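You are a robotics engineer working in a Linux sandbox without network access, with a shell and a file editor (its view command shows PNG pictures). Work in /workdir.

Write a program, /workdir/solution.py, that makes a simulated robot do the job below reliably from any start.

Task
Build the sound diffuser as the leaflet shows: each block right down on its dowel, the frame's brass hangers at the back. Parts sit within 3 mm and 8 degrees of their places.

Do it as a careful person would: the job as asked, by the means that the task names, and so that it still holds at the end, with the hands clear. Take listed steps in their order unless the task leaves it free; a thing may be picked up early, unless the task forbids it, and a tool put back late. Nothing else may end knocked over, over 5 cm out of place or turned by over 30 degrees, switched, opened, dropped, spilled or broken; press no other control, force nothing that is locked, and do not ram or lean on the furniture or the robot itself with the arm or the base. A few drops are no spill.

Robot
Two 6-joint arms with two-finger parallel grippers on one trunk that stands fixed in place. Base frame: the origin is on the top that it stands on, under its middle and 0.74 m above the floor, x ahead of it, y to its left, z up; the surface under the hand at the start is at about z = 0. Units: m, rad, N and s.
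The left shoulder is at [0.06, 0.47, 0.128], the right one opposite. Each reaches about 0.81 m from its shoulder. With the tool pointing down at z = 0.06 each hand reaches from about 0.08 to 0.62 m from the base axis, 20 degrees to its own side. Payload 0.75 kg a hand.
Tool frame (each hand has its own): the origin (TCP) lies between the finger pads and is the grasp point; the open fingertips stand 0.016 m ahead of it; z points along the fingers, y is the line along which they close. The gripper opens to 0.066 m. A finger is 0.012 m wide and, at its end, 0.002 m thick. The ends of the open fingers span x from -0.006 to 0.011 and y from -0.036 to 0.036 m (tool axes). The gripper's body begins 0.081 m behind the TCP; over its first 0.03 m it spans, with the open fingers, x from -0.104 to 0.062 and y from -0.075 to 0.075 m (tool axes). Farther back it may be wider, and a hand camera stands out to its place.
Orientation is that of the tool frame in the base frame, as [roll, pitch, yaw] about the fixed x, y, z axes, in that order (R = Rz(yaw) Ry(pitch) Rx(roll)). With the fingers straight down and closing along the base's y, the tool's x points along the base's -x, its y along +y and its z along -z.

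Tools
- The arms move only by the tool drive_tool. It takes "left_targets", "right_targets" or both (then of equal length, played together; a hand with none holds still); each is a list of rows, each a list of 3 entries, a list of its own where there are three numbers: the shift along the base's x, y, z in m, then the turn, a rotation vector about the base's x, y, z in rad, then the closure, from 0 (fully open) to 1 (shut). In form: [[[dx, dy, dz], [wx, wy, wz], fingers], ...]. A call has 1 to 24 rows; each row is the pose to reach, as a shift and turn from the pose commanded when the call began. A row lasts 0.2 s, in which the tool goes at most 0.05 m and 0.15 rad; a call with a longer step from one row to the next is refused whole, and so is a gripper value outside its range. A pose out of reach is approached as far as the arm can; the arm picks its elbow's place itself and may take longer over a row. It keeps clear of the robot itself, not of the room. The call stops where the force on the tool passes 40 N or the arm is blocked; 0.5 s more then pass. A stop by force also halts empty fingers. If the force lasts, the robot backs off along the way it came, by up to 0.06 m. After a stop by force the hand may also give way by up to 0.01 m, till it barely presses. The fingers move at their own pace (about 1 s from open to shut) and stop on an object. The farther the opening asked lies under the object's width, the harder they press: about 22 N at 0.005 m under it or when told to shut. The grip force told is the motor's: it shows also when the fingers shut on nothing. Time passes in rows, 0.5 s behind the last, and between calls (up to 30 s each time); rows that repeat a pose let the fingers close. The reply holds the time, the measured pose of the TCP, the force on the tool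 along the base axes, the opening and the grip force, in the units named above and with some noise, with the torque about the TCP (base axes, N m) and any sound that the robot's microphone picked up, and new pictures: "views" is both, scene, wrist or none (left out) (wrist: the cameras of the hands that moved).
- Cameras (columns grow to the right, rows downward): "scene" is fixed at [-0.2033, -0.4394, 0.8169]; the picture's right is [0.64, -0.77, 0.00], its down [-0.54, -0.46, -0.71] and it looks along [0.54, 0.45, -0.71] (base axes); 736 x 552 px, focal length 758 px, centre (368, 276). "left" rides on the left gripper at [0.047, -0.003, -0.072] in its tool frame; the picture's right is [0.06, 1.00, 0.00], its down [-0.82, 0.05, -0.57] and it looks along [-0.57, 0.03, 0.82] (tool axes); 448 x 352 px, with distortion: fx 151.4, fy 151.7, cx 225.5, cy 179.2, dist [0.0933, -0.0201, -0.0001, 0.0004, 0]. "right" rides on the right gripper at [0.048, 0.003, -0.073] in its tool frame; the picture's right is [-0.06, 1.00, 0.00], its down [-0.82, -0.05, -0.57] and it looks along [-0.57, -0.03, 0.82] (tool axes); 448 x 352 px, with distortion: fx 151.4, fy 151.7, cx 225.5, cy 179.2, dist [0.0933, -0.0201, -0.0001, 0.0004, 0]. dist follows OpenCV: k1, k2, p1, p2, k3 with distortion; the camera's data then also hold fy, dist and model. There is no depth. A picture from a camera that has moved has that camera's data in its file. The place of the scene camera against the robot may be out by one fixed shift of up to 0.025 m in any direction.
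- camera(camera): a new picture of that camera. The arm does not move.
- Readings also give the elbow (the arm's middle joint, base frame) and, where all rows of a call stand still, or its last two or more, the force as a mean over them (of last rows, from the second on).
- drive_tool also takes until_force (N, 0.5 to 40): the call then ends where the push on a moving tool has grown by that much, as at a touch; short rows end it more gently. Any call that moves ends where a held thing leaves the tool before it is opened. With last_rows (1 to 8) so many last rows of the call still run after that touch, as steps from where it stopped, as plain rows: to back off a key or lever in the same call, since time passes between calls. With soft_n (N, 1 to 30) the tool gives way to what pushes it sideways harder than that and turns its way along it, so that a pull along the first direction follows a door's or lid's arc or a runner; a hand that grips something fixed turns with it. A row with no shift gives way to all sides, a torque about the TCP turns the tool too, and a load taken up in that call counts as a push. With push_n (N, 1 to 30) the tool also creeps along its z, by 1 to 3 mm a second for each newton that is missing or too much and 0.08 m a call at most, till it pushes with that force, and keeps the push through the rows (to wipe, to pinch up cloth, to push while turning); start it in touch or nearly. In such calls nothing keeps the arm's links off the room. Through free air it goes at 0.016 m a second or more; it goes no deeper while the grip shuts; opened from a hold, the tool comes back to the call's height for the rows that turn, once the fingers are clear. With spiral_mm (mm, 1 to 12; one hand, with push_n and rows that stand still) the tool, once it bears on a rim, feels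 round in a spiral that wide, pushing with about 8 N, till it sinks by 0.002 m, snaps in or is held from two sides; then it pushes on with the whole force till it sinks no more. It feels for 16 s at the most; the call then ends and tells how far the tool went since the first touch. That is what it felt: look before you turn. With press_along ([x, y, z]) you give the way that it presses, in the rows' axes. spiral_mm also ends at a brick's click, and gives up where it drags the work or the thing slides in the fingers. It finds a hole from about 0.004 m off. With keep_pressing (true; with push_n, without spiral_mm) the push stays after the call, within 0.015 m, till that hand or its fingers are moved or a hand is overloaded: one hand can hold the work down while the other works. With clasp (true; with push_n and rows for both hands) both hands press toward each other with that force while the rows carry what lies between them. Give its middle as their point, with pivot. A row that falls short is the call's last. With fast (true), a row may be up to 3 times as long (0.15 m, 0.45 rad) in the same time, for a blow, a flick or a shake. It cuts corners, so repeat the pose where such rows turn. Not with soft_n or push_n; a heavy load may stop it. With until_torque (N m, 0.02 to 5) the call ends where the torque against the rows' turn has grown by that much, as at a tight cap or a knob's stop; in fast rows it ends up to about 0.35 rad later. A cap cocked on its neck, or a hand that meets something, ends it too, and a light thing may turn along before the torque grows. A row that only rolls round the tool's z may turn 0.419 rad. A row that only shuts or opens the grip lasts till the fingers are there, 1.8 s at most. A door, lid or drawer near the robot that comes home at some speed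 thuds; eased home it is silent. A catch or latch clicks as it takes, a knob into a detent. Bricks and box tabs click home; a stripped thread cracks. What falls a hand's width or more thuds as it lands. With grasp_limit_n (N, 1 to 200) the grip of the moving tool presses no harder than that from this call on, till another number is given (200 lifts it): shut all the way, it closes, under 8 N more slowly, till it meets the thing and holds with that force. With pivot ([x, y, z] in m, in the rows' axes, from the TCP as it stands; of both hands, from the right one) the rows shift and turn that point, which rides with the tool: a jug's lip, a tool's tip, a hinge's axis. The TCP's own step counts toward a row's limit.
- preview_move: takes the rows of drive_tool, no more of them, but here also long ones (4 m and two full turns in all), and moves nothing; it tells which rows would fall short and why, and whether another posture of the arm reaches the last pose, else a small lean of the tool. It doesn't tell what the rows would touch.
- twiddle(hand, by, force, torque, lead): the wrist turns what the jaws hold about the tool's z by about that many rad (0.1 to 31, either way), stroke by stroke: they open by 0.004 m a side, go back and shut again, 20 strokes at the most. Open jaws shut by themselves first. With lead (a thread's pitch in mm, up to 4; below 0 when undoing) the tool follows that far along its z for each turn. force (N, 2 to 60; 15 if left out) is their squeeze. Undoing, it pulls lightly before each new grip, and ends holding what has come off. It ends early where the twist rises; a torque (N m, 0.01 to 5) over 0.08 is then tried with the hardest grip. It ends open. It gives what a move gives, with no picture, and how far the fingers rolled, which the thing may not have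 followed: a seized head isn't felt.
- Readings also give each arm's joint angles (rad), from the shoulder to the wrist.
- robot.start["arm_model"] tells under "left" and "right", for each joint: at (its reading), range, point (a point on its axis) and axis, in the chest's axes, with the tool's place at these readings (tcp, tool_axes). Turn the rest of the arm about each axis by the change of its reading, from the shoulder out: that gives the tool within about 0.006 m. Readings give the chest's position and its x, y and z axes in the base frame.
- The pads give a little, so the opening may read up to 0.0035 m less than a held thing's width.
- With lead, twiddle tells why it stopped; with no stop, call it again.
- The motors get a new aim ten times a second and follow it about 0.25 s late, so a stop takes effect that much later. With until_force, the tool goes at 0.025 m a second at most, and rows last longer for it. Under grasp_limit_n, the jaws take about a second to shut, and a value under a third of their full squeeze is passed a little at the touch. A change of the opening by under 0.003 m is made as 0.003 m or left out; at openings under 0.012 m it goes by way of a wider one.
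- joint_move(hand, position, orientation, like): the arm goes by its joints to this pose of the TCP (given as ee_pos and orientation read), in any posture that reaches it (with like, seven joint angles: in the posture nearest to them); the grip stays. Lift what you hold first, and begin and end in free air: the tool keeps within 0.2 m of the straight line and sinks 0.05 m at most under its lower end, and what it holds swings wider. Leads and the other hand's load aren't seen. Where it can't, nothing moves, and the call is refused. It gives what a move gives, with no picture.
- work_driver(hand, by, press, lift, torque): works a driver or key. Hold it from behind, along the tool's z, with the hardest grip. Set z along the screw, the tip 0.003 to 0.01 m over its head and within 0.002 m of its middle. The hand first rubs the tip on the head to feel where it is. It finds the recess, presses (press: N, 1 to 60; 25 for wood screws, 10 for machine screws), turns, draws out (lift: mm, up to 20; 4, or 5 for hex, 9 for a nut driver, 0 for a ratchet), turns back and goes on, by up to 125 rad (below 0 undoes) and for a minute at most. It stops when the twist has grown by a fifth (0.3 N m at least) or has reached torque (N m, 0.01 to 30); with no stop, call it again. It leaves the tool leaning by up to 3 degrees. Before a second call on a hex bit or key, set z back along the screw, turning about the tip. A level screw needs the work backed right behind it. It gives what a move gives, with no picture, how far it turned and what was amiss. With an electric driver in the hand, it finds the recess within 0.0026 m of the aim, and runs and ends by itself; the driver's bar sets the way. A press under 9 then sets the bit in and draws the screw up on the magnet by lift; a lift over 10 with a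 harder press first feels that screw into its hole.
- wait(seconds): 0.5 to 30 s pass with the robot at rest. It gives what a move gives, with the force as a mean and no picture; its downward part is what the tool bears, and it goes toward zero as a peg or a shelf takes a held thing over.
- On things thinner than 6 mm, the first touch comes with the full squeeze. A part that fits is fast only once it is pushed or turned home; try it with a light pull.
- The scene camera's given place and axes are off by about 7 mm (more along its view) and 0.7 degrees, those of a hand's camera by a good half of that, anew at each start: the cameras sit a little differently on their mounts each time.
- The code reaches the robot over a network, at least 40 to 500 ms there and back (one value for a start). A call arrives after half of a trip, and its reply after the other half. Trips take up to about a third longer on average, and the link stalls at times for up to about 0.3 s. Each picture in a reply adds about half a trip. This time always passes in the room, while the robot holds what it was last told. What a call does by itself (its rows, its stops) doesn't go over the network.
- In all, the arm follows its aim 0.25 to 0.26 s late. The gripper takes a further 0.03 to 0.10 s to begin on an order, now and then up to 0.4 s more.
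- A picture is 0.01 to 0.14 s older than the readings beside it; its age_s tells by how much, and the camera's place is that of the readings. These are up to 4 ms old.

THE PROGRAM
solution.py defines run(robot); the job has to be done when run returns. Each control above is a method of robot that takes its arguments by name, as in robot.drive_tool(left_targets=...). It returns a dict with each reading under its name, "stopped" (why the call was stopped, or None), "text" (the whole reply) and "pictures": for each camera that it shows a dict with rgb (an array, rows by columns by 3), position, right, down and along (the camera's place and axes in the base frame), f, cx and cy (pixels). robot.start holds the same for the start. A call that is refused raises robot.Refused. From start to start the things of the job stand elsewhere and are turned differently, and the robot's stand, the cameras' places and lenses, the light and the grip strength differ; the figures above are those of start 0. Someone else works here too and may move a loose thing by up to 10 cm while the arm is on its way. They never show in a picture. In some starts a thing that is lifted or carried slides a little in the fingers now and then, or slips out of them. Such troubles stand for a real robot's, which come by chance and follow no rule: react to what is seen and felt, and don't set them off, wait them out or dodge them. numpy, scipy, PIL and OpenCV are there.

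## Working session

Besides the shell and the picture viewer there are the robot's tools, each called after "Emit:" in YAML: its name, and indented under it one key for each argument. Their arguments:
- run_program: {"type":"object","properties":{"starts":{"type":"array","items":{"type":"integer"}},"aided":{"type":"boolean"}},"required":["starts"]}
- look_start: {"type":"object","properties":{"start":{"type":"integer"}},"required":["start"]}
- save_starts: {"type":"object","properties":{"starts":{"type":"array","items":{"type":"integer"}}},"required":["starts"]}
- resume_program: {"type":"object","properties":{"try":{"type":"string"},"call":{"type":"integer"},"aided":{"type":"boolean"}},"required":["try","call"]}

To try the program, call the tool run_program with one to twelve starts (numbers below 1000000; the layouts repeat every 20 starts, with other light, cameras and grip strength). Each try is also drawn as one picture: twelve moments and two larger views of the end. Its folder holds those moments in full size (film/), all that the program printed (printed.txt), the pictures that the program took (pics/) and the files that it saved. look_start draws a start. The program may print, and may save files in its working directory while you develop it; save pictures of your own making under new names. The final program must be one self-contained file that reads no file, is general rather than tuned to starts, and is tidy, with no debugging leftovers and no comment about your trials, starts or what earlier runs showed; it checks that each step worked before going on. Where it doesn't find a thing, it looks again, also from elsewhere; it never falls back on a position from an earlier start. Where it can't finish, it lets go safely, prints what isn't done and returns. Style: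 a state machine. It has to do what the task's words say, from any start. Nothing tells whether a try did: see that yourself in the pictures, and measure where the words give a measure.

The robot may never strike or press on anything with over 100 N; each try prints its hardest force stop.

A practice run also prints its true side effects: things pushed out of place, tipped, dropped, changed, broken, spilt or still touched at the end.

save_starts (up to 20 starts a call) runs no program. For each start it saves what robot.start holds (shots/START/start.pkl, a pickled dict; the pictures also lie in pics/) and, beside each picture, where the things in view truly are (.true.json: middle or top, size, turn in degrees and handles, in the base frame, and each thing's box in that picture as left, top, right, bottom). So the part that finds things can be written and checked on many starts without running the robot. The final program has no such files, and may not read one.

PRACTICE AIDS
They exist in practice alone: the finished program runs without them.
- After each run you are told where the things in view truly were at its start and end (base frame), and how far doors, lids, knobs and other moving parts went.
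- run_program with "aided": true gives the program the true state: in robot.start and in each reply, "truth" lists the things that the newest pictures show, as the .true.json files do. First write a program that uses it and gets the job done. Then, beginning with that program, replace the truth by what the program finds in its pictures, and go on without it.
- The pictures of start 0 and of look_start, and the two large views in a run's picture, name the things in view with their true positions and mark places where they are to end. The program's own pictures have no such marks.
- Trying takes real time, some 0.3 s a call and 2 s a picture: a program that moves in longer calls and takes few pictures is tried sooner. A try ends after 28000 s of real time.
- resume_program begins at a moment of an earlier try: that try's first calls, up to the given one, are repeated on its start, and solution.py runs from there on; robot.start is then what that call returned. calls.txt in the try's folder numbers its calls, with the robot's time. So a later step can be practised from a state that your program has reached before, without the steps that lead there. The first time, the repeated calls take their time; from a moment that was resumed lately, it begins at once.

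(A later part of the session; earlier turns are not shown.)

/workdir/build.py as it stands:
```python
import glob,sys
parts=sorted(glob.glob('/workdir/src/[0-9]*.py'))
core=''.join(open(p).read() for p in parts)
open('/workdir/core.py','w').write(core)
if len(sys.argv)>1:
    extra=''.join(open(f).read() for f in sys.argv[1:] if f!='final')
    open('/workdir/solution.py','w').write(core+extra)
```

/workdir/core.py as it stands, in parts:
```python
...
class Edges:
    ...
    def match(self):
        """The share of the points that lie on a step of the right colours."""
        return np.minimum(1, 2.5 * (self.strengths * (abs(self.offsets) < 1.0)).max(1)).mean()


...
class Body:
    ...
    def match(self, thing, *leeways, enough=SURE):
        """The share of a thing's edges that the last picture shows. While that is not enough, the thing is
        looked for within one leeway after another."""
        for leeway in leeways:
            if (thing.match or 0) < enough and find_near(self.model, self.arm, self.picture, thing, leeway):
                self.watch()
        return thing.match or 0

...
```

Emit:
run_program:
  starts: [6003,2029,100012,100023,100032,100034,100013,100037,100036,100030]
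  aided: true

```text
start 6003: the program ran to its end; ended at 883 s after 364 calls; force stops 0; side effects: none; picture: runs/056_start6003/film.png
truly, at the start (base frame, m): diffuser frame middle [0.327, 0.118, 0.016], turned -82.0 degrees; extra long block middle [0.402, 0.461, 0.057], turned -89.0 degrees; extra long block middle [0.4, -0.105, 0.057], turned -98.0 degrees; extra long block middle [0.401, 0.392, 0.057], turned -87.0 degrees; long block middle [0.399, -0.175, 0.044], turned -98.0 degrees; long block middle [0.399, 0.32, 0.044], turned -95.0 degrees; extra long block middle [0.41, -0.252, 0.057], turned 167.0 degrees; medium block middle [0.331, 0.46, 0.032], turned -93.0 degrees; long block middle [0.332, -0.101, 0.044], turned -95.0 degrees; long block middle [0.33, 0.389, 0.044], turned -96.0 degrees; medium block middle [0.326, -0.173, 0.032], turned -98.0 degrees; medium block middle [0.331, 0.319, 0.032], turned -86.0 degrees; medium block middle [0.324, -0.242, 0.032], turned -90.0 degrees; medium block middle [0.258, 0.458, 0.032], turned -94.0 degrees; short block middle [0.262, -0.098, 0.019], turned -94.0 degrees; short block middle [0.259, 0.39, 0.019], turned -86.0 degrees
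truly, at the end (base frame, m): diffuser frame middle [0.327, 0.118, 0.016], turned -82.0 degrees; extra long block middle [0.266, 0.168, 0.068], turned -83.0 degrees; extra long block middle [0.361, 0.064, 0.068], turned -81.0 degrees; extra long block middle [0.339, 0.219, 0.068], turned -172.0 degrees; long block middle [0.278, 0.091, 0.055], turned -82.0 degrees; long block middle [0.35, 0.141, 0.055], turned -82.0 degrees; extra long block middle [0.311, 0.135, 0.068], turned -82.0 degrees; medium block middle [0.317, 0.096, 0.043], turned -172.0 degrees; long block middle [0.328, 0.019, 0.055], turned -82.0 degrees; long block middle [0.305, 0.175, 0.055], turned -82.0 degrees; medium block middle [0.284, 0.052, 0.043], turned -81.0 degrees; medium block middle [0.344, 0.18, 0.043], turned -172.0 degrees; medium block middle [0.367, 0.025, 0.043], turned 8.0 degrees; medium block middle [0.261, 0.208, 0.043], turned -82.0 degrees; short block middle [0.355, 0.102, 0.03], turned 8.0 degrees; short block middle [0.3, 0.213, 0.03], turned -172.0 degrees
Setback: the block is not where it was put
The diffuser is built.
seated 18 calls 364

start 2029: the program ran to its end; ended at 747 s after 314 calls; force stops 0; side effects: none; picture: runs/056_start2029/film.png
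truly, at the start (base frame, m): diffuser frame middle [0.322, 0.102, 0.016], turned -92.0 degrees; extra long block middle [0.387, 0.463, 0.057], turned -85.0 degrees; extra long block middle [0.399, -0.101, 0.057], turned -95.0 degrees; extra long block middle [0.392, 0.394, 0.057], turned -83.0 degrees; long block middle [0.402, -0.17, 0.044], turned -95.0 degrees; long block middle [0.396, 0.323, 0.044], turned -90.0 degrees; extra long block middle [0.401, -0.238, 0.057], turned -92.0 degrees; medium block middle [0.317, 0.456, 0.032], turned -89.0 degrees; long block middle [0.317, -0.101, 0.044], turned 7.0 degrees; long block middle [0.321, 0.385, 0.044], turned -91.0 degrees; medium block middle [0.329, -0.172, 0.032], turned -95.0 degrees; medium block middle [0.328, 0.316, 0.032], turned -82.0 degrees; medium block middle [0.336, -0.256, 0.032], turned 73.0 degrees; medium block middle [0.245, 0.449, 0.032], turned -90.0 degrees; short block middle [0.261, -0.1, 0.019], turned -91.0 degrees; short block middle [0.25, 0.381, 0.019], turned -82.0 degrees
truly, at the end (base frame, m): diffuser frame middle [0.322, 0.102, 0.016], turned -92.0 degrees; extra long block middle [0.353, 0.198, 0.068], turned -93.0 degrees; extra long block middle [0.31, 0.122, 0.068], turned -93.0 degrees; extra long block middle [0.273, 0.163, 0.068], turned -92.0 degrees; long block middle [0.269, 0.085, 0.055], turned -92.0 degrees; long block middle [0.349, 0.12, 0.055], turned -92.0 degrees; extra long block middle [0.346, 0.042, 0.068], turned -2.0 degrees; medium block middle [0.351, 0.16, 0.043], turned -92.0 degrees; long block middle [0.305, 0.005, 0.055], turned -93.0 degrees; long block middle [0.312, 0.162, 0.055], turned -93.0 degrees; medium block middle [0.344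, 0.003, 0.043], turned 178.0 degrees; medium block middle [0.308, 0.083, 0.043], turned 178.0 degrees; medium block middle [0.268, 0.045, 0.043], turned 178.0 degrees; medium block middle [0.274, 0.202, 0.043], turned -93.0 degrees; short block middle [0.348, 0.082, 0.03], turned -3.0 degrees; short block middle [0.313, 0.2, 0.03], turned 178.0 degrees
The diffuser is built.
seated 18 calls 314

start 100012: the program ran to its end; ended at 809 s after 330 calls; force stops 0; side effects: none; picture: runs/056_start100012/film.png
truly, at the start (base frame, m): diffuser frame middle [0.33, 0.06, 0.016], turned -90.0 degrees; extra long block middle [0.394, 0.397, 0.057], turned -88.0 degrees; extra long block middle [0.4, -0.144, 0.057], turned -99.0 degrees; extra long block middle [0.394, 0.328, 0.057], turned -87.0 degrees; long block middle [0.398, -0.213, 0.044], turned -99.0 degrees; long block middle [0.393, 0.257, 0.044], turned -94.0 degrees; extra long block middle [0.392, -0.281, 0.057], turned -96.0 degrees; medium block middle [0.324, 0.395, 0.032], turned -92.0 degrees; long block middle [0.332, -0.138, 0.044], turned -96.0 degrees; long block middle [0.323, 0.325, 0.044], turned -95.0 degrees; medium block middle [0.325, -0.21, 0.032], turned -99.0 degrees; medium block middle [0.325, 0.255, 0.032], turned -86.0 degrees; medium block middle [0.321, -0.279, 0.032], turned -91.0 degrees; medium block middle [0.251, 0.393, 0.032], turned -94.0 degrees; short block middle [0.262, -0.134, 0.019], turned -95.0 degrees; short block middle [0.252, 0.325, 0.019], turned -85.0 degrees
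truly, at the end (base frame, m): diffuser frame middle [0.33, 0.06, 0.016], turned -90.0 degrees; extra long block middle [0.278, 0.119, 0.068], turned -90.0 degrees; extra long block middle [0.317, 0.079, 0.068], turned -90.0 degrees; extra long block middle [0.357, 0.158, 0.068], turned -90.0 degrees; long block middle [0.278, 0.041, 0.055], turned -90.0 degrees; long block middle [0.357, 0.079, 0.055], turned -90.0 degrees; extra long block middle [0.356, 0.001, 0.068], turned 0.0 degrees; medium block middle [0.357, 0.119, 0.043], turned -90.0 degrees; long block middle [0.318, -0.038, 0.055], turned -90.0 degrees; long block middle [0.317, 0.119, 0.055], turned -90.0 degrees; medium block middle [0.278, 0.001, 0.043], turned -90.0 degrees; medium block middle [0.318, 0.04, 0.043], turned -180.0 degrees; medium block middle [0.357, -0.038, 0.043], turned 0.0 degrees; medium block middle [0.278, 0.158, 0.043], turned -90.0 degrees; short block middle [0.356, 0.041, 0.03], turned 0.0 degrees; short block middle [0.317, 0.158, 0.03], turned -180.0 degrees
Setback: the block is not where it seemed to be
The diffuser is built.
seated 18 calls 330

start 100023: the program ran to its end; ended at 751 s after 343 calls; force stops 0; side effects: none; picture: runs/056_start100023/film.png
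truly, at the start (base frame, m): diffuser frame middle [0.327, 0.118, 0.016], turned -82.0 degrees; extra long block middle [0.402, 0.461, 0.057], turned -89.0 degrees; extra long block middle [0.4, -0.105, 0.057], turned -98.0 degrees; extra long block middle [0.401, 0.392, 0.057], turned -87.0 degrees; long block middle [0.399, -0.175, 0.044], turned -98.0 degrees; long block middle [0.399, 0.32, 0.044], turned -95.0 degrees; extra long block middle [0.41, -0.252, 0.057], turned 167.0 degrees; medium block middle [0.331, 0.46, 0.032], turned -93.0 degrees; long block middle [0.332, -0.101, 0.044], turned -95.0 degrees; long block middle [0.33, 0.389, 0.044], turned -96.0 degrees; medium block middle [0.326, -0.173, 0.032], turned -98.0 degrees; medium block middle [0.331, 0.319, 0.032], turned -86.0 degrees; medium block middle [0.324, -0.242, 0.032], turned -90.0 degrees; medium block middle [0.258, 0.458, 0.032], turned -94.0 degrees; short block middle [0.262, -0.098, 0.019], turned -94.0 degrees; short block middle [0.259, 0.39, 0.019], turned -86.0 degrees
truly, at the end (base frame, m): diffuser frame middle [0.327, 0.118, 0.016], turned -82.0 degrees; extra long block middle [0.267, 0.169, 0.068], turned -81.0 degrees; extra long block middle [0.361, 0.064, 0.068], turned -82.0 degrees; extra long block middle [0.338, 0.219, 0.068], turned -82.0 degrees; long block middle [0.278, 0.091, 0.055], turned -82.0 degrees; long block middle [0.35, 0.141, 0.055], turned -82.0 degrees; extra long block middle [0.311, 0.135, 0.068], turned -81.0 degrees; medium block middle [0.317, 0.097, 0.043], turned -172.0 degrees; long block middle [0.328, 0.02, 0.055], turned -82.0 degrees; long block middle [0.306, 0.175, 0.055], turned -82.0 degrees; medium block middle [0.283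, 0.052, 0.043], turned -81.0 degrees; medium block middle [0.344, 0.18, 0.043], turned -171.0 degrees; medium block middle [0.367, 0.025, 0.043], turned 8.0 degrees; medium block middle [0.261, 0.208, 0.043], turned -82.0 degrees; short block middle [0.272, 0.13, 0.03], turned 8.0 degrees; short block middle [0.3, 0.213, 0.03], turned -171.0 degrees
The diffuser is built.
seated 18 calls 343

start 100032: the program ran to its end; ended at 692 s after 318 calls; force stops 0; side effects: none; picture: runs/056_start100032/film.png
truly, at the start (base frame, m): diffuser frame middle [0.33, 0.06, 0.016], turned -90.0 degrees; extra long block middle [0.394, 0.397, 0.057], turned -88.0 degrees; extra long block middle [0.4, -0.144, 0.057], turned -99.0 degrees; extra long block middle [0.394, 0.328, 0.057], turned -87.0 degrees; long block middle [0.398, -0.213, 0.044], turned -99.0 degrees; long block middle [0.393, 0.257, 0.044], turned -94.0 degrees; extra long block middle [0.392, -0.281, 0.057], turned -96.0 degrees; medium block middle [0.324, 0.395, 0.032], turned -92.0 degrees; long block middle [0.332, -0.138, 0.044], turned -96.0 degrees; long block middle [0.323, 0.325, 0.044], turned -95.0 degrees; medium block middle [0.325, -0.21, 0.032], turned -99.0 degrees; medium block middle [0.325, 0.255, 0.032], turned -86.0 degrees; medium block middle [0.321, -0.279, 0.032], turned -91.0 degrees; medium block middle [0.251, 0.393, 0.032], turned -94.0 degrees; short block middle [0.262, -0.134, 0.019], turned -95.0 degrees; short block middle [0.252, 0.325, 0.019], turned -85.0 degrees
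truly, at the end (base frame, m): diffuser frame middle [0.33, 0.06, 0.016], turned -90.0 degrees; extra long block middle [0.278, 0.119, 0.068], turned -91.0 degrees; extra long block middle [0.317, 0.079, 0.068], turned -90.0 degrees; extra long block middle [0.357, 0.158, 0.068], turned -90.0 degrees; long block middle [0.278, 0.041, 0.055], turned -90.0 degrees; long block middle [0.357, 0.079, 0.055], turned -90.0 degrees; extra long block middle [0.356, 0.001, 0.068], turned 0.0 degrees; medium block middle [0.357, 0.119, 0.043], turned -90.0 degrees; long block middle [0.317, -0.038, 0.055], turned -90.0 degrees; long block middle [0.317, 0.119, 0.055], turned -90.0 degrees; medium block middle [0.278, 0.001, 0.043], turned -89.0 degrees; medium block middle [0.317, 0.04, 0.043], turned -180.0 degrees; medium block middle [0.356, -0.038, 0.043], turned 0.0 degrees; medium block middle [0.278, 0.158, 0.043], turned -90.0 degrees; short block middle [0.357, 0.041, 0.03], turned 0.0 degrees; short block middle [0.317, 0.158, 0.03], turned 180.0 degrees
The diffuser is built.
seated 18 calls 318

start 100034: the program ran to its end; ended at 701 s after 311 calls; force stops 0; side effects: none; picture: runs/056_start100034/film.png
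truly, at the start (base frame, m): diffuser frame middle [0.28, 0.06, 0.016], turned -90.0 degrees; extra long block middle [0.348, 0.405, 0.057], turned -87.0 degrees; extra long block middle [0.352, -0.142, 0.057], turned -99.0 degrees; extra long block middle [0.35, 0.336, 0.057], turned -85.0 degrees; long block middle [0.35, -0.212, 0.044], turned -99.0 degrees; long block middle [0.351, 0.265, 0.044], turned -92.0 degrees; extra long block middle [0.346, -0.28, 0.057], turned -95.0 degrees; medium block middle [0.278, 0.401, 0.032], turned -91.0 degrees; long block middle [0.283, -0.137, 0.044], turned -96.0 degrees; long block middle [0.279, 0.33, 0.044], turned -94.0 degrees; medium block middle [0.277, -0.209, 0.032], turned -99.0 degrees; medium block middle [0.283, 0.261, 0.032], turned -84.0 degrees; medium block middle [0.275, -0.278, 0.032], turned -90.0 degrees; medium block middle [0.205, 0.397, 0.032], turned -92.0 degrees; short block middle [0.214, -0.134, 0.019], turned -95.0 degrees; short block middle [0.208, 0.329, 0.019], turned -84.0 degrees
truly, at the end (base frame, m): diffuser frame middle [0.28, 0.06, 0.016], turned -90.0 degrees; extra long block middle [0.307, 0.158, 0.068], turned -90.0 degrees; extra long block middle [0.267, 0.08, 0.068], turned -90.0 degrees; extra long block middle [0.228, 0.119, 0.068], turned -90.0 degrees; long block middle [0.228, 0.04, 0.055], turned -90.0 degrees; long block middle [0.307, 0.079, 0.055], turned -90.0 degrees; extra long block middle [0.306, 0.001, 0.068], turned 0.0 degrees; medium block middle [0.307, 0.119, 0.043], turned -179.0 degrees; long block middle [0.267, -0.038, 0.055], turned -90.0 degrees; long block middle [0.267, 0.119, 0.055], turned -90.0 degrees; medium block middle [0.228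, 0.001, 0.043], turned -90.0 degrees; medium block middle [0.267, 0.04, 0.043], turned -180.0 degrees; medium block middle [0.307, -0.038, 0.043], turned -90.0 degrees; medium block middle [0.228, 0.158, 0.043], turned -90.0 degrees; short block middle [0.307, 0.041, 0.03], turned 0.0 degrees; short block middle [0.267, 0.158, 0.03], turned -180.0 degrees
Setback: the left arm was stopped: stopped in row 4 (left hand): the held thing left the tool; the commanded pose is now the measured one
The diffuser is built.
seated 18 calls 311

start 100013: the program ran to its end; ended at 900 s after 348 calls; force stops 0; side effects: none; picture: runs/056_start100013/film.png
truly, at the start (base frame, m): diffuser frame middle [0.26, 0.127, 0.016], turned -100.0 degrees; extra long block middle [0.348, 0.478, 0.057], turned -89.0 degrees; extra long block middle [0.347, -0.079, 0.057], turned -94.0 degrees; extra long block middle [0.347, 0.409, 0.057], turned -88.0 degrees; long block middle [0.351, -0.148, 0.044], turned -94.0 degrees; long block middle [0.345, 0.337, 0.044], turned -95.0 degrees; extra long block middle [0.352, -0.217, 0.057], turned -90.0 degrees; medium block middle [0.278, 0.477, 0.032], turned -93.0 degrees; long block middle [0.278, -0.08, 0.044], turned -91.0 degrees; long block middle [0.276, 0.406, 0.044], turned -96.0 degrees; medium block middle [0.278, -0.152, 0.032], turned -94.0 degrees; medium block middle [0.277, 0.336, 0.032], turned -86.0 degrees; medium block middle [0.281, -0.221, 0.032], turned -85.0 degrees; medium block middle [0.205, 0.476, 0.032], turned -94.0 degrees; short block middle [0.208, -0.082, 0.019], turned -90.0 degrees; short block middle [0.205, 0.408, 0.019], turned -86.0 degrees
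truly, at the end (base frame, m): diffuser frame middle [0.261, 0.127, 0.016], turned -100.0 degrees; extra long block middle [0.22, 0.194, 0.068], turned -100.0 degrees; extra long block middle [0.276, 0.064, 0.068], turned -101.0 degrees; extra long block middle [0.304, 0.218, 0.068], turned -101.0 degrees; long block middle [0.206, 0.117, 0.055], turned -100.0 degrees; long block middle [0.29, 0.141, 0.055], turned 80.0 degrees; extra long block middle [0.252, 0.148, 0.068], turned 170.0 degrees; medium block middle [0.244, 0.109, 0.043], turned 170.0 degrees; long block middle [0.23, 0.033, 0.055], turned -100.0 degrees; long block middle [0.259, 0.187, 0.055], turned -100.0 degrees; medium block middle [0.269, 0.026, 0.043], turned -100.0 degrees; medium block middle [0.297, 0.18, 0.043], turned -100.0 degrees; medium block middle [0.198, 0.078, 0.043], turned -10.0 degrees; medium block middle [0.227, 0.232, 0.043], turned -101.0 degrees; short block middle [0.191, 0.04, 0.03], turned -10.0 degrees; short block middle [0.266, 0.225, 0.03], turned 169.0 degrees
Setback: the left arm was stopped: stopped in row 5 (left hand): the held thing left the tool; the commanded pose is now the measured one
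Setback: the right arm was stopped: stopped in row 4 (right hand): the held thing left the tool; the commanded pose is now the measured one
Setback: the left arm was stopped: stopped in row 4 (left hand): the held thing left the tool; the commanded pose is now the measured one
The diffuser is built.
seated 18 calls 348

start 100037: the program ran to its end; ended at 853 s after 344 calls; force stops 0; side effects: none; picture: runs/056_start100037/film.png
truly, at the start (base frame, m): diffuser frame middle [0.323, 0.112, 0.016], turned -86.0 degrees; extra long block middle [0.39, 0.456, 0.057], turned -86.0 degrees; extra long block middle [0.399, -0.1, 0.057], turned -95.0 degrees; extra long block middle [0.393, 0.387, 0.057], turned -85.0 degrees; long block middle [0.402, -0.17, 0.044], turned -95.0 degrees; long block middle [0.394, 0.315, 0.044], turned -92.0 degrees; extra long block middle [0.401, -0.238, 0.057], turned -92.0 degrees; medium block middle [0.32, 0.451, 0.032], turned -90.0 degrees; long block middle [0.331, -0.099, 0.044], turned -93.0 degrees; long block middle [0.322, 0.38, 0.044], turned -93.0 degrees; medium block middle [0.329, -0.172, 0.032], turned -95.0 degrees; medium block middle [0.337, 0.301, 0.032], turned 63.0 degrees; medium block middle [0.33, -0.24, 0.032], turned -87.0 degrees; medium block middle [0.247, 0.447, 0.032], turned -92.0 degrees; short block middle [0.261, -0.1, 0.019], turned -91.0 degrees; short block middle [0.251, 0.379, 0.019], turned -83.0 degrees
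truly, at the end (base frame, m): diffuser frame middle [0.323, 0.112, 0.016], turned -86.0 degrees; extra long block middle [0.343, 0.211, 0.068], turned -86.0 degrees; extra long block middle [0.353, 0.055, 0.068], turned -86.0 degrees; extra long block middle [0.267, 0.167, 0.068], turned -87.0 degrees; long block middle [0.272, 0.089, 0.055], turned -86.0 degrees; long block middle [0.348, 0.133, 0.055], turned -86.0 degrees; extra long block middle [0.308, 0.13, 0.068], turned 3.0 degrees; medium block middle [0.345, 0.172, 0.043], turned -176.0 degrees; long block middle [0.316, 0.013, 0.055], turned -86.0 degrees; long block middle [0.306, 0.17, 0.055], turned -87.0 degrees; medium block middle [0.356, 0.016, 0.043], turned 4.0 degrees; medium block middle [0.311, 0.091, 0.043], turned 5.0 degrees; medium block middle [0.275, 0.05, 0.043], turned 4.0 degrees; medium block middle [0.264, 0.206, 0.043], turned -86.0 degrees; short block middle [0.269, 0.128, 0.03], turned 3.0 degrees; short block middle [0.304, 0.209, 0.03], turned -176.0 degrees
The diffuser is built.
seated 18 calls 344

start 100036: the program ran to its end; ended at 743 s after 301 calls; force stops 0; side effects: none; picture: runs/056_start100036/film.png
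truly, at the start (base frame, m): diffuser frame middle [0.261, 0.051, 0.016], turned -85.0 degrees; extra long block middle [0.334, 0.396, 0.057], turned -88.0 degrees; extra long block middle [0.349, -0.15, 0.057], turned -95.0 degrees; extra long block middle [0.335, 0.327, 0.057], turned -86.0 degrees; long block middle [0.352, -0.22, 0.044], turned -95.0 degrees; long block middle [0.335, 0.256, 0.044], turned -94.0 degrees; extra long block middle [0.34, -0.283, 0.057], turned -52.0 degrees; medium block middle [0.264, 0.393, 0.032], turned -92.0 degrees; long block middle [0.273, -0.139, 0.044], turned 14.0 degrees; long block middle [0.264, 0.323, 0.044], turned -95.0 degrees; medium block middle [0.279, -0.222, 0.032], turned -95.0 degrees; medium block middle [0.257, 0.241, 0.032], turned -129.0 degrees; medium block middle [0.28, -0.29, 0.032], turned -87.0 degrees; medium block middle [0.191, 0.391, 0.032], turned -93.0 degrees; short block middle [0.211, -0.15, 0.019], turned -91.0 degrees; short block middle [0.193, 0.322, 0.019], turned -85.0 degrees
truly, at the end (base frame, m): diffuser frame middle [0.261, 0.051, 0.016], turned -85.0 degrees; extra long block middle [0.278, 0.151, 0.068], turned -174.0 degrees; extra long block middle [0.247, 0.07, 0.068], turned -84.0 degrees; extra long block middle [0.204, 0.105, 0.068], turned -85.0 degrees; long block middle [0.212, 0.027, 0.055], turned -85.0 degrees; long block middle [0.286, 0.073, 0.055], turned -84.0 degrees; extra long block middle [0.293, -0.004, 0.068], turned 5.0 degrees; medium block middle [0.25, 0.03, 0.043], turned -175.0 degrees; long block middle [0.258, -0.047, 0.055], turned 5.0 degrees; long block middle [0.243, 0.109, 0.055], turned -84.0 degrees; medium block middle [0.297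, -0.044, 0.043], turned 6.0 degrees; medium block middle [0.282, 0.113, 0.043], turned 96.0 degrees; medium block middle [0.215, -0.012, 0.043], turned 6.0 degrees; medium block middle [0.201, 0.145, 0.043], turned -85.0 degrees; short block middle [0.29, 0.034, 0.03], turned 5.0 degrees; short block middle [0.24, 0.148, 0.03], turned -175.0 degrees
The diffuser is built.
seated 18 calls 301

start 100030: the program ran to its end; ended at 891 s after 352 calls; force stops 0; side effects: none; picture: runs/056_start100030/film.png
truly, at the start (base frame, m): diffuser frame middle [0.288, 0.112, 0.016], turned 97.0 degrees; extra long block middle [0.391, 0.461, 0.057], turned -86.0 degrees; extra long block middle [0.392, -0.095, 0.057], turned -94.0 degrees; extra long block middle [0.394, 0.392, 0.057], turned -84.0 degrees; long block middle [0.396, -0.165, 0.044], turned -94.0 degrees; long block middle [0.397, 0.321, 0.044], turned -91.0 degrees; extra long block middle [0.397, -0.233, 0.057], turned -90.0 degrees; medium block middle [0.321, 0.456, 0.032], turned -90.0 degrees; long block middle [0.323, -0.096, 0.044], turned -91.0 degrees; long block middle [0.323, 0.385, 0.044], turned -92.0 degrees; medium block middle [0.323, -0.168, 0.032], turned -94.0 degrees; medium block middle [0.329, 0.316, 0.032], turned -83.0 degrees; medium block middle [0.326, -0.237, 0.032], turned -86.0 degrees; medium block middle [0.248, 0.45, 0.032], turned -91.0 degrees; short block middle [0.254, -0.098, 0.019], turned -90.0 degrees; short block middle [0.252, 0.382, 0.019], turned -83.0 degrees
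truly, at the end (base frame, m): diffuser frame middle [0.312, 0.116, 0.016], turned -90.0 degrees; extra long block middle [0.339, 0.214, 0.068], turned -90.0 degrees; extra long block middle [0.339, 0.057, 0.068], turned -90.0 degrees; extra long block middle [0.26, 0.175, 0.068], turned -90.0 degrees; long block middle [0.261, 0.097, 0.055], turned -90.0 degrees; long block middle [0.339, 0.136, 0.055], turned -89.0 degrees; extra long block middle [0.3, 0.136, 0.068], turned 0.0 degrees; medium block middle [0.339, 0.175, 0.043], turned -90.0 degrees; long block middle [0.3, 0.019, 0.055], turned -90.0 degrees; long block middle [0.299, 0.175, 0.055], turned -90.0 degrees; medium block middle [0.339, 0.018, 0.043], turned 0.0 degrees; medium block middle [0.299, 0.096, 0.043], turned 180.0 degrees; medium block middle [0.261, 0.057, 0.043], turned 1.0 degrees; medium block middle [0.26, 0.214, 0.043], turned -90.0 degrees; short block middle [0.339, 0.097, 0.03], turned 0.0 degrees; short block middle [0.3, 0.214, 0.03], turned -180.0 degrees
The diffuser is built.
seated 18 calls 352
```

```bash
cd /workdir && cat > n5.py <<'EOF'
import glob,re,numpy as np
a={1:[],2:[]}
for f in sorted(glob.glob('runs/056*/log.txt')):
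    for l in open(f):
        m=re.match(r'   LOOK (\d) (.*?) (\(\d, \d\)|None) (\S+) \[(.*)\|(.*)\]',l)
        if m: a[int(m.group(1))].append((float(m.group(4)) if m.group(4)!='None' else 0,m.group(2),m.group(3),f[9:-8],[float(x) for x in (m.group(5)+' '+m.group(6)).split()]))
for k in a:
    print(k,len(a[k]),np.percentile([x[0] for x in a[k]],[0,5,25,50]).round(2),np.abs([x[4] for x in a[k]]).max(0))
    for x in sorted(a[k])[:6]: print('  ',x)
EOF
python3 n5.py; grep -n -B14 -A3 "SETBACK" runs/056_start6003/log.txt | cut -c1-200
```

```text
1 99 [0.61 0.76 0.9  0.94] [1.5 1.3 1.5 1.  1.3 0.6]
   (0.6052259, 'medium', '(0, 1)', 'start6003', [0.5, -0.2, 0.5, 0.1, 0.1, 0.6])
   (0.7123152, 'long', '(1, 1)', 'start2029', [0.3, -0.1, -0.1, -0.0, -0.1, -0.4])
   (0.73795396, 'medium', '(0, 1)', 'start100023', [0.8, -0.2, 0.5, -0.0, -0.3, -0.0])
   (0.74525076, 'medium', '(0, 1)', 'start100034', [0.7, -0.3, 0.5, -0.1, -0.3, 0.1])
   (0.7582448, 'short', '(0, 3)', 'start6003', [-0.0, 0.9, 0.5, 0.7, 0.0, 0.3])
   (0.76562935, 'medium', '(0, 1)', 'start100036', [0.2, -0.2, 0.5, 0.1, -0.2, -0.6])
2 99 [0.59 0.71 0.81 0.89] [1.6 1.1 1.7 1.  1.5 0.7]
   (0.5934869, 'extra long', '(0, 0)', 'start6003', [0.3, 0.9, -0.1, 0.7, 0.2, 0.2])
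   (0.6444554, 'extra long', '(0, 0)', 'start6003', [-1.5, -0.5, -0.3, -0.3, 1.5, -0.1])
   (0.6511362, 'extra long', '(0, 0)', 'start100030', [0.8, 0.4, 0.1, 0.4, -0.2, 0.4])
   (0.66922855, 'extra long', '(0, 0)', 'start100034', [1.0, -0.2, -0.1, -0.1, -0.4, -0.2])
   (0.6856746, 'extra long', '(1, 2)', 'start6003', [0.3, 0.7, -0.1, 0.5, 0.1, -0.0])
   (0.70811474, 'long', '(1, 1)', 'start100032', [0.5, -0.1, 0.1, -0.0, -0.3, -0.3])
720-== press call 247 t 586 real 840 cpu 89
721-   248 t588 l at [344 213 112] err [0.7 -0.8 4.3|-0.5 -0.1 0.2] F [-1.4  1.9  9.3] op 37.6 C
722-   248 WATCH cam [0.2 0.5 -0.2|-0.0 0.1 0.0] fr [0.1 0.3] 76 S77 *x75 M95 S68 L96 x93 x74 L96 M91 F36 L32 held [1.8 -0.2 -0.6|0.2 1.2 0.1]
723-      misfit [0.5 0.3 0.1|0.7 0.3 -0.0] aim []
724-   truth [0.339, 0.218, 0.068] yaw -172.0 tilt 0 est-true [ 1.7  0.  -1. ] frame [0.327, 0.118, 0.016] -82.0
725-   HOME l 3 (0, 0) tool-axes [ 0.2  0.6 -0.2] [0.5 0.3 0.1|0.7 0.3 -0.0]
726-== release call 248 t 588 real 844 cpu 90
727-   250 t591 l at [345 213 157] err [0.6 -0.4 1.9|-0.3 -0.1 -0.2] F [ 0.4 -0.1 -2.9] op 44.6
728-   250 WATCH cam [0.5 0.4 0.2|0.0 0.0 -0.1] fr [-0.1  0.3] 83 F46 L78 S89 *X89 M90 S61 L97 x88 x75 L100 M94 
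729-   LOOK 1 extra long (0, 0) 0.890673 [0.5 0.7 -0.0|0.6 0.2 0.2]
730-   251 t596 l at [343 213 229] err [0.5 -0.1 -0.1|-0.1 -0.1 0.2] F [-3.4  2.4 -2.5] op 44.6
731-   251 WATCH cam [-0.1 -2.6 0.2|0.1 -0.2 0.1] fr [-0.5 -1.8] 86 F76 x82 M81 L91 S86 *X59 M91 S86 L98 M92 S80 L98 M92 x85 S79 L99 M87 S90 
732-   LOOK 2 extra long (0, 0) 0.5934869 [0.3 0.9 -0.1|0.7 0.2 0.2]
733-      misfit [0.3 0.9 -0.1|0.7 0.2 0.2] aim []
734:   SETBACK release the block is not where it was put
735-== recover call 251 t 596 real 854 cpu 91
736-   253 t600 l at [327 132 250] err [-0.5 0.4 0.1|-0.2 -0.1 0.1] F [-3.1  4.3 -2.8] op 48.6
737-   253 WATCH cam [-0.1 -0.5 0.1|-0.1 -0.0 0.1] fr [ 0.1 -0.9] 80 F64 x80 M74 L70 S47 M90 S82 L87 x93 M66 S85 L95 M95 x82 S80 L83 M97 S97 g92 
```

```bash
cd /workdir && python3 build.py final && cp solution.py final_v4.py && rm -rf src_v10 && cp -r src src_v10 && awk 'length>120' solution.py | wc -l && python3 -c "import solution; print('ok')" && grep -n -i -E "open\(|pickle|debug|truth|trial|\bstart [0-9]|TODO|print\(" solution.py; md5sum solution.py; cat verify.py endmont.py
```

```text
0
ok
1837:                print("Setback:", trouble)
2377:            print("Not done: the frame does not lie with its hangers at the back.")
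2380:                print("Not done: %d of the %s blocks." % (len(self.open_cells(kind)), name))
2381:        print("The diffuser is built." if self.inspected else "The diffuser has not passed the last look.")
58f14d5c2f5fc889fbdc3684e360a1ad  solution.py
import numpy as np,sys
from solution import LEAFLET,LENGTHS,PITCH
K={'X':3,'L':2,'M':1,'S':0}
def check(name,text):
    items=[t.split() for t in text.strip().split(';')]
    fx,fy,fa=map(float,items[0][1:])
    a=np.radians(fa); R=np.array([[np.cos(a),-np.sin(a)],[np.sin(a),np.cos(a)]])
    P=np.array([[float(v) for v in i[1:]] for i in items[1:]])/[1000,1000,1000,1]
    c=np.array([fx,fy])/1000-R@[0,0.168/2-0.0711]
    loc=(P[:,:2]-c)@R
    col=np.round(loc[:,0]/PITCH+2.5).astype(int); row=np.round(1-loc[:,1]/PITCH).astype(int)
    ok=all(LEAFLET[r][q]==K[i[0]] for r,q,i in zip(row,col,items[1:])) and len(set(zip(row,col)))==len(row)
    d=np.c_[loc-np.c_[(col-2.5)*PITCH,(1-row)*PITCH], P[:,2]-[0.015+LENGTHS[K[i[0]]]/2 for i in items[1:]]]
    ang=abs((P[:,3]-fa+45)%90-45)
    print(name,'pattern',ok,'n',len(row),'max off mm %.1f'%(np.linalg.norm(d,axis=1).max()*1e3),'max dz %.1f'%(abs(d[:,2]).max()*1e3),'max turn',ang.max())
for line in open(sys.argv[1]):
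    if line.strip(): check(*line.split(':'))
import sys,glob
from PIL import Image,ImageDraw
runs=sorted(glob.glob('runs/%s_*'%sys.argv[1]))
W,H=448,352
im=Image.new('RGB',(W*4,H*((len(runs)+3)//4)))
for k,r in enumerate(runs):
    f=sorted(glob.glob(r+'/pics/*.png'))[-1]
    p=Image.open(f).convert('RGB').crop((112,40,336,216)).resize((W,H),Image.LANCZOS)
    ImageDraw.Draw(p).text((4,4),r[-4:]+' '+f.split('/')[-1],fill=(255,0,0))
    im.paste(p,(k%4*W,k//4*H))
im.save('end_%s.png'%sys.argv[1])
```

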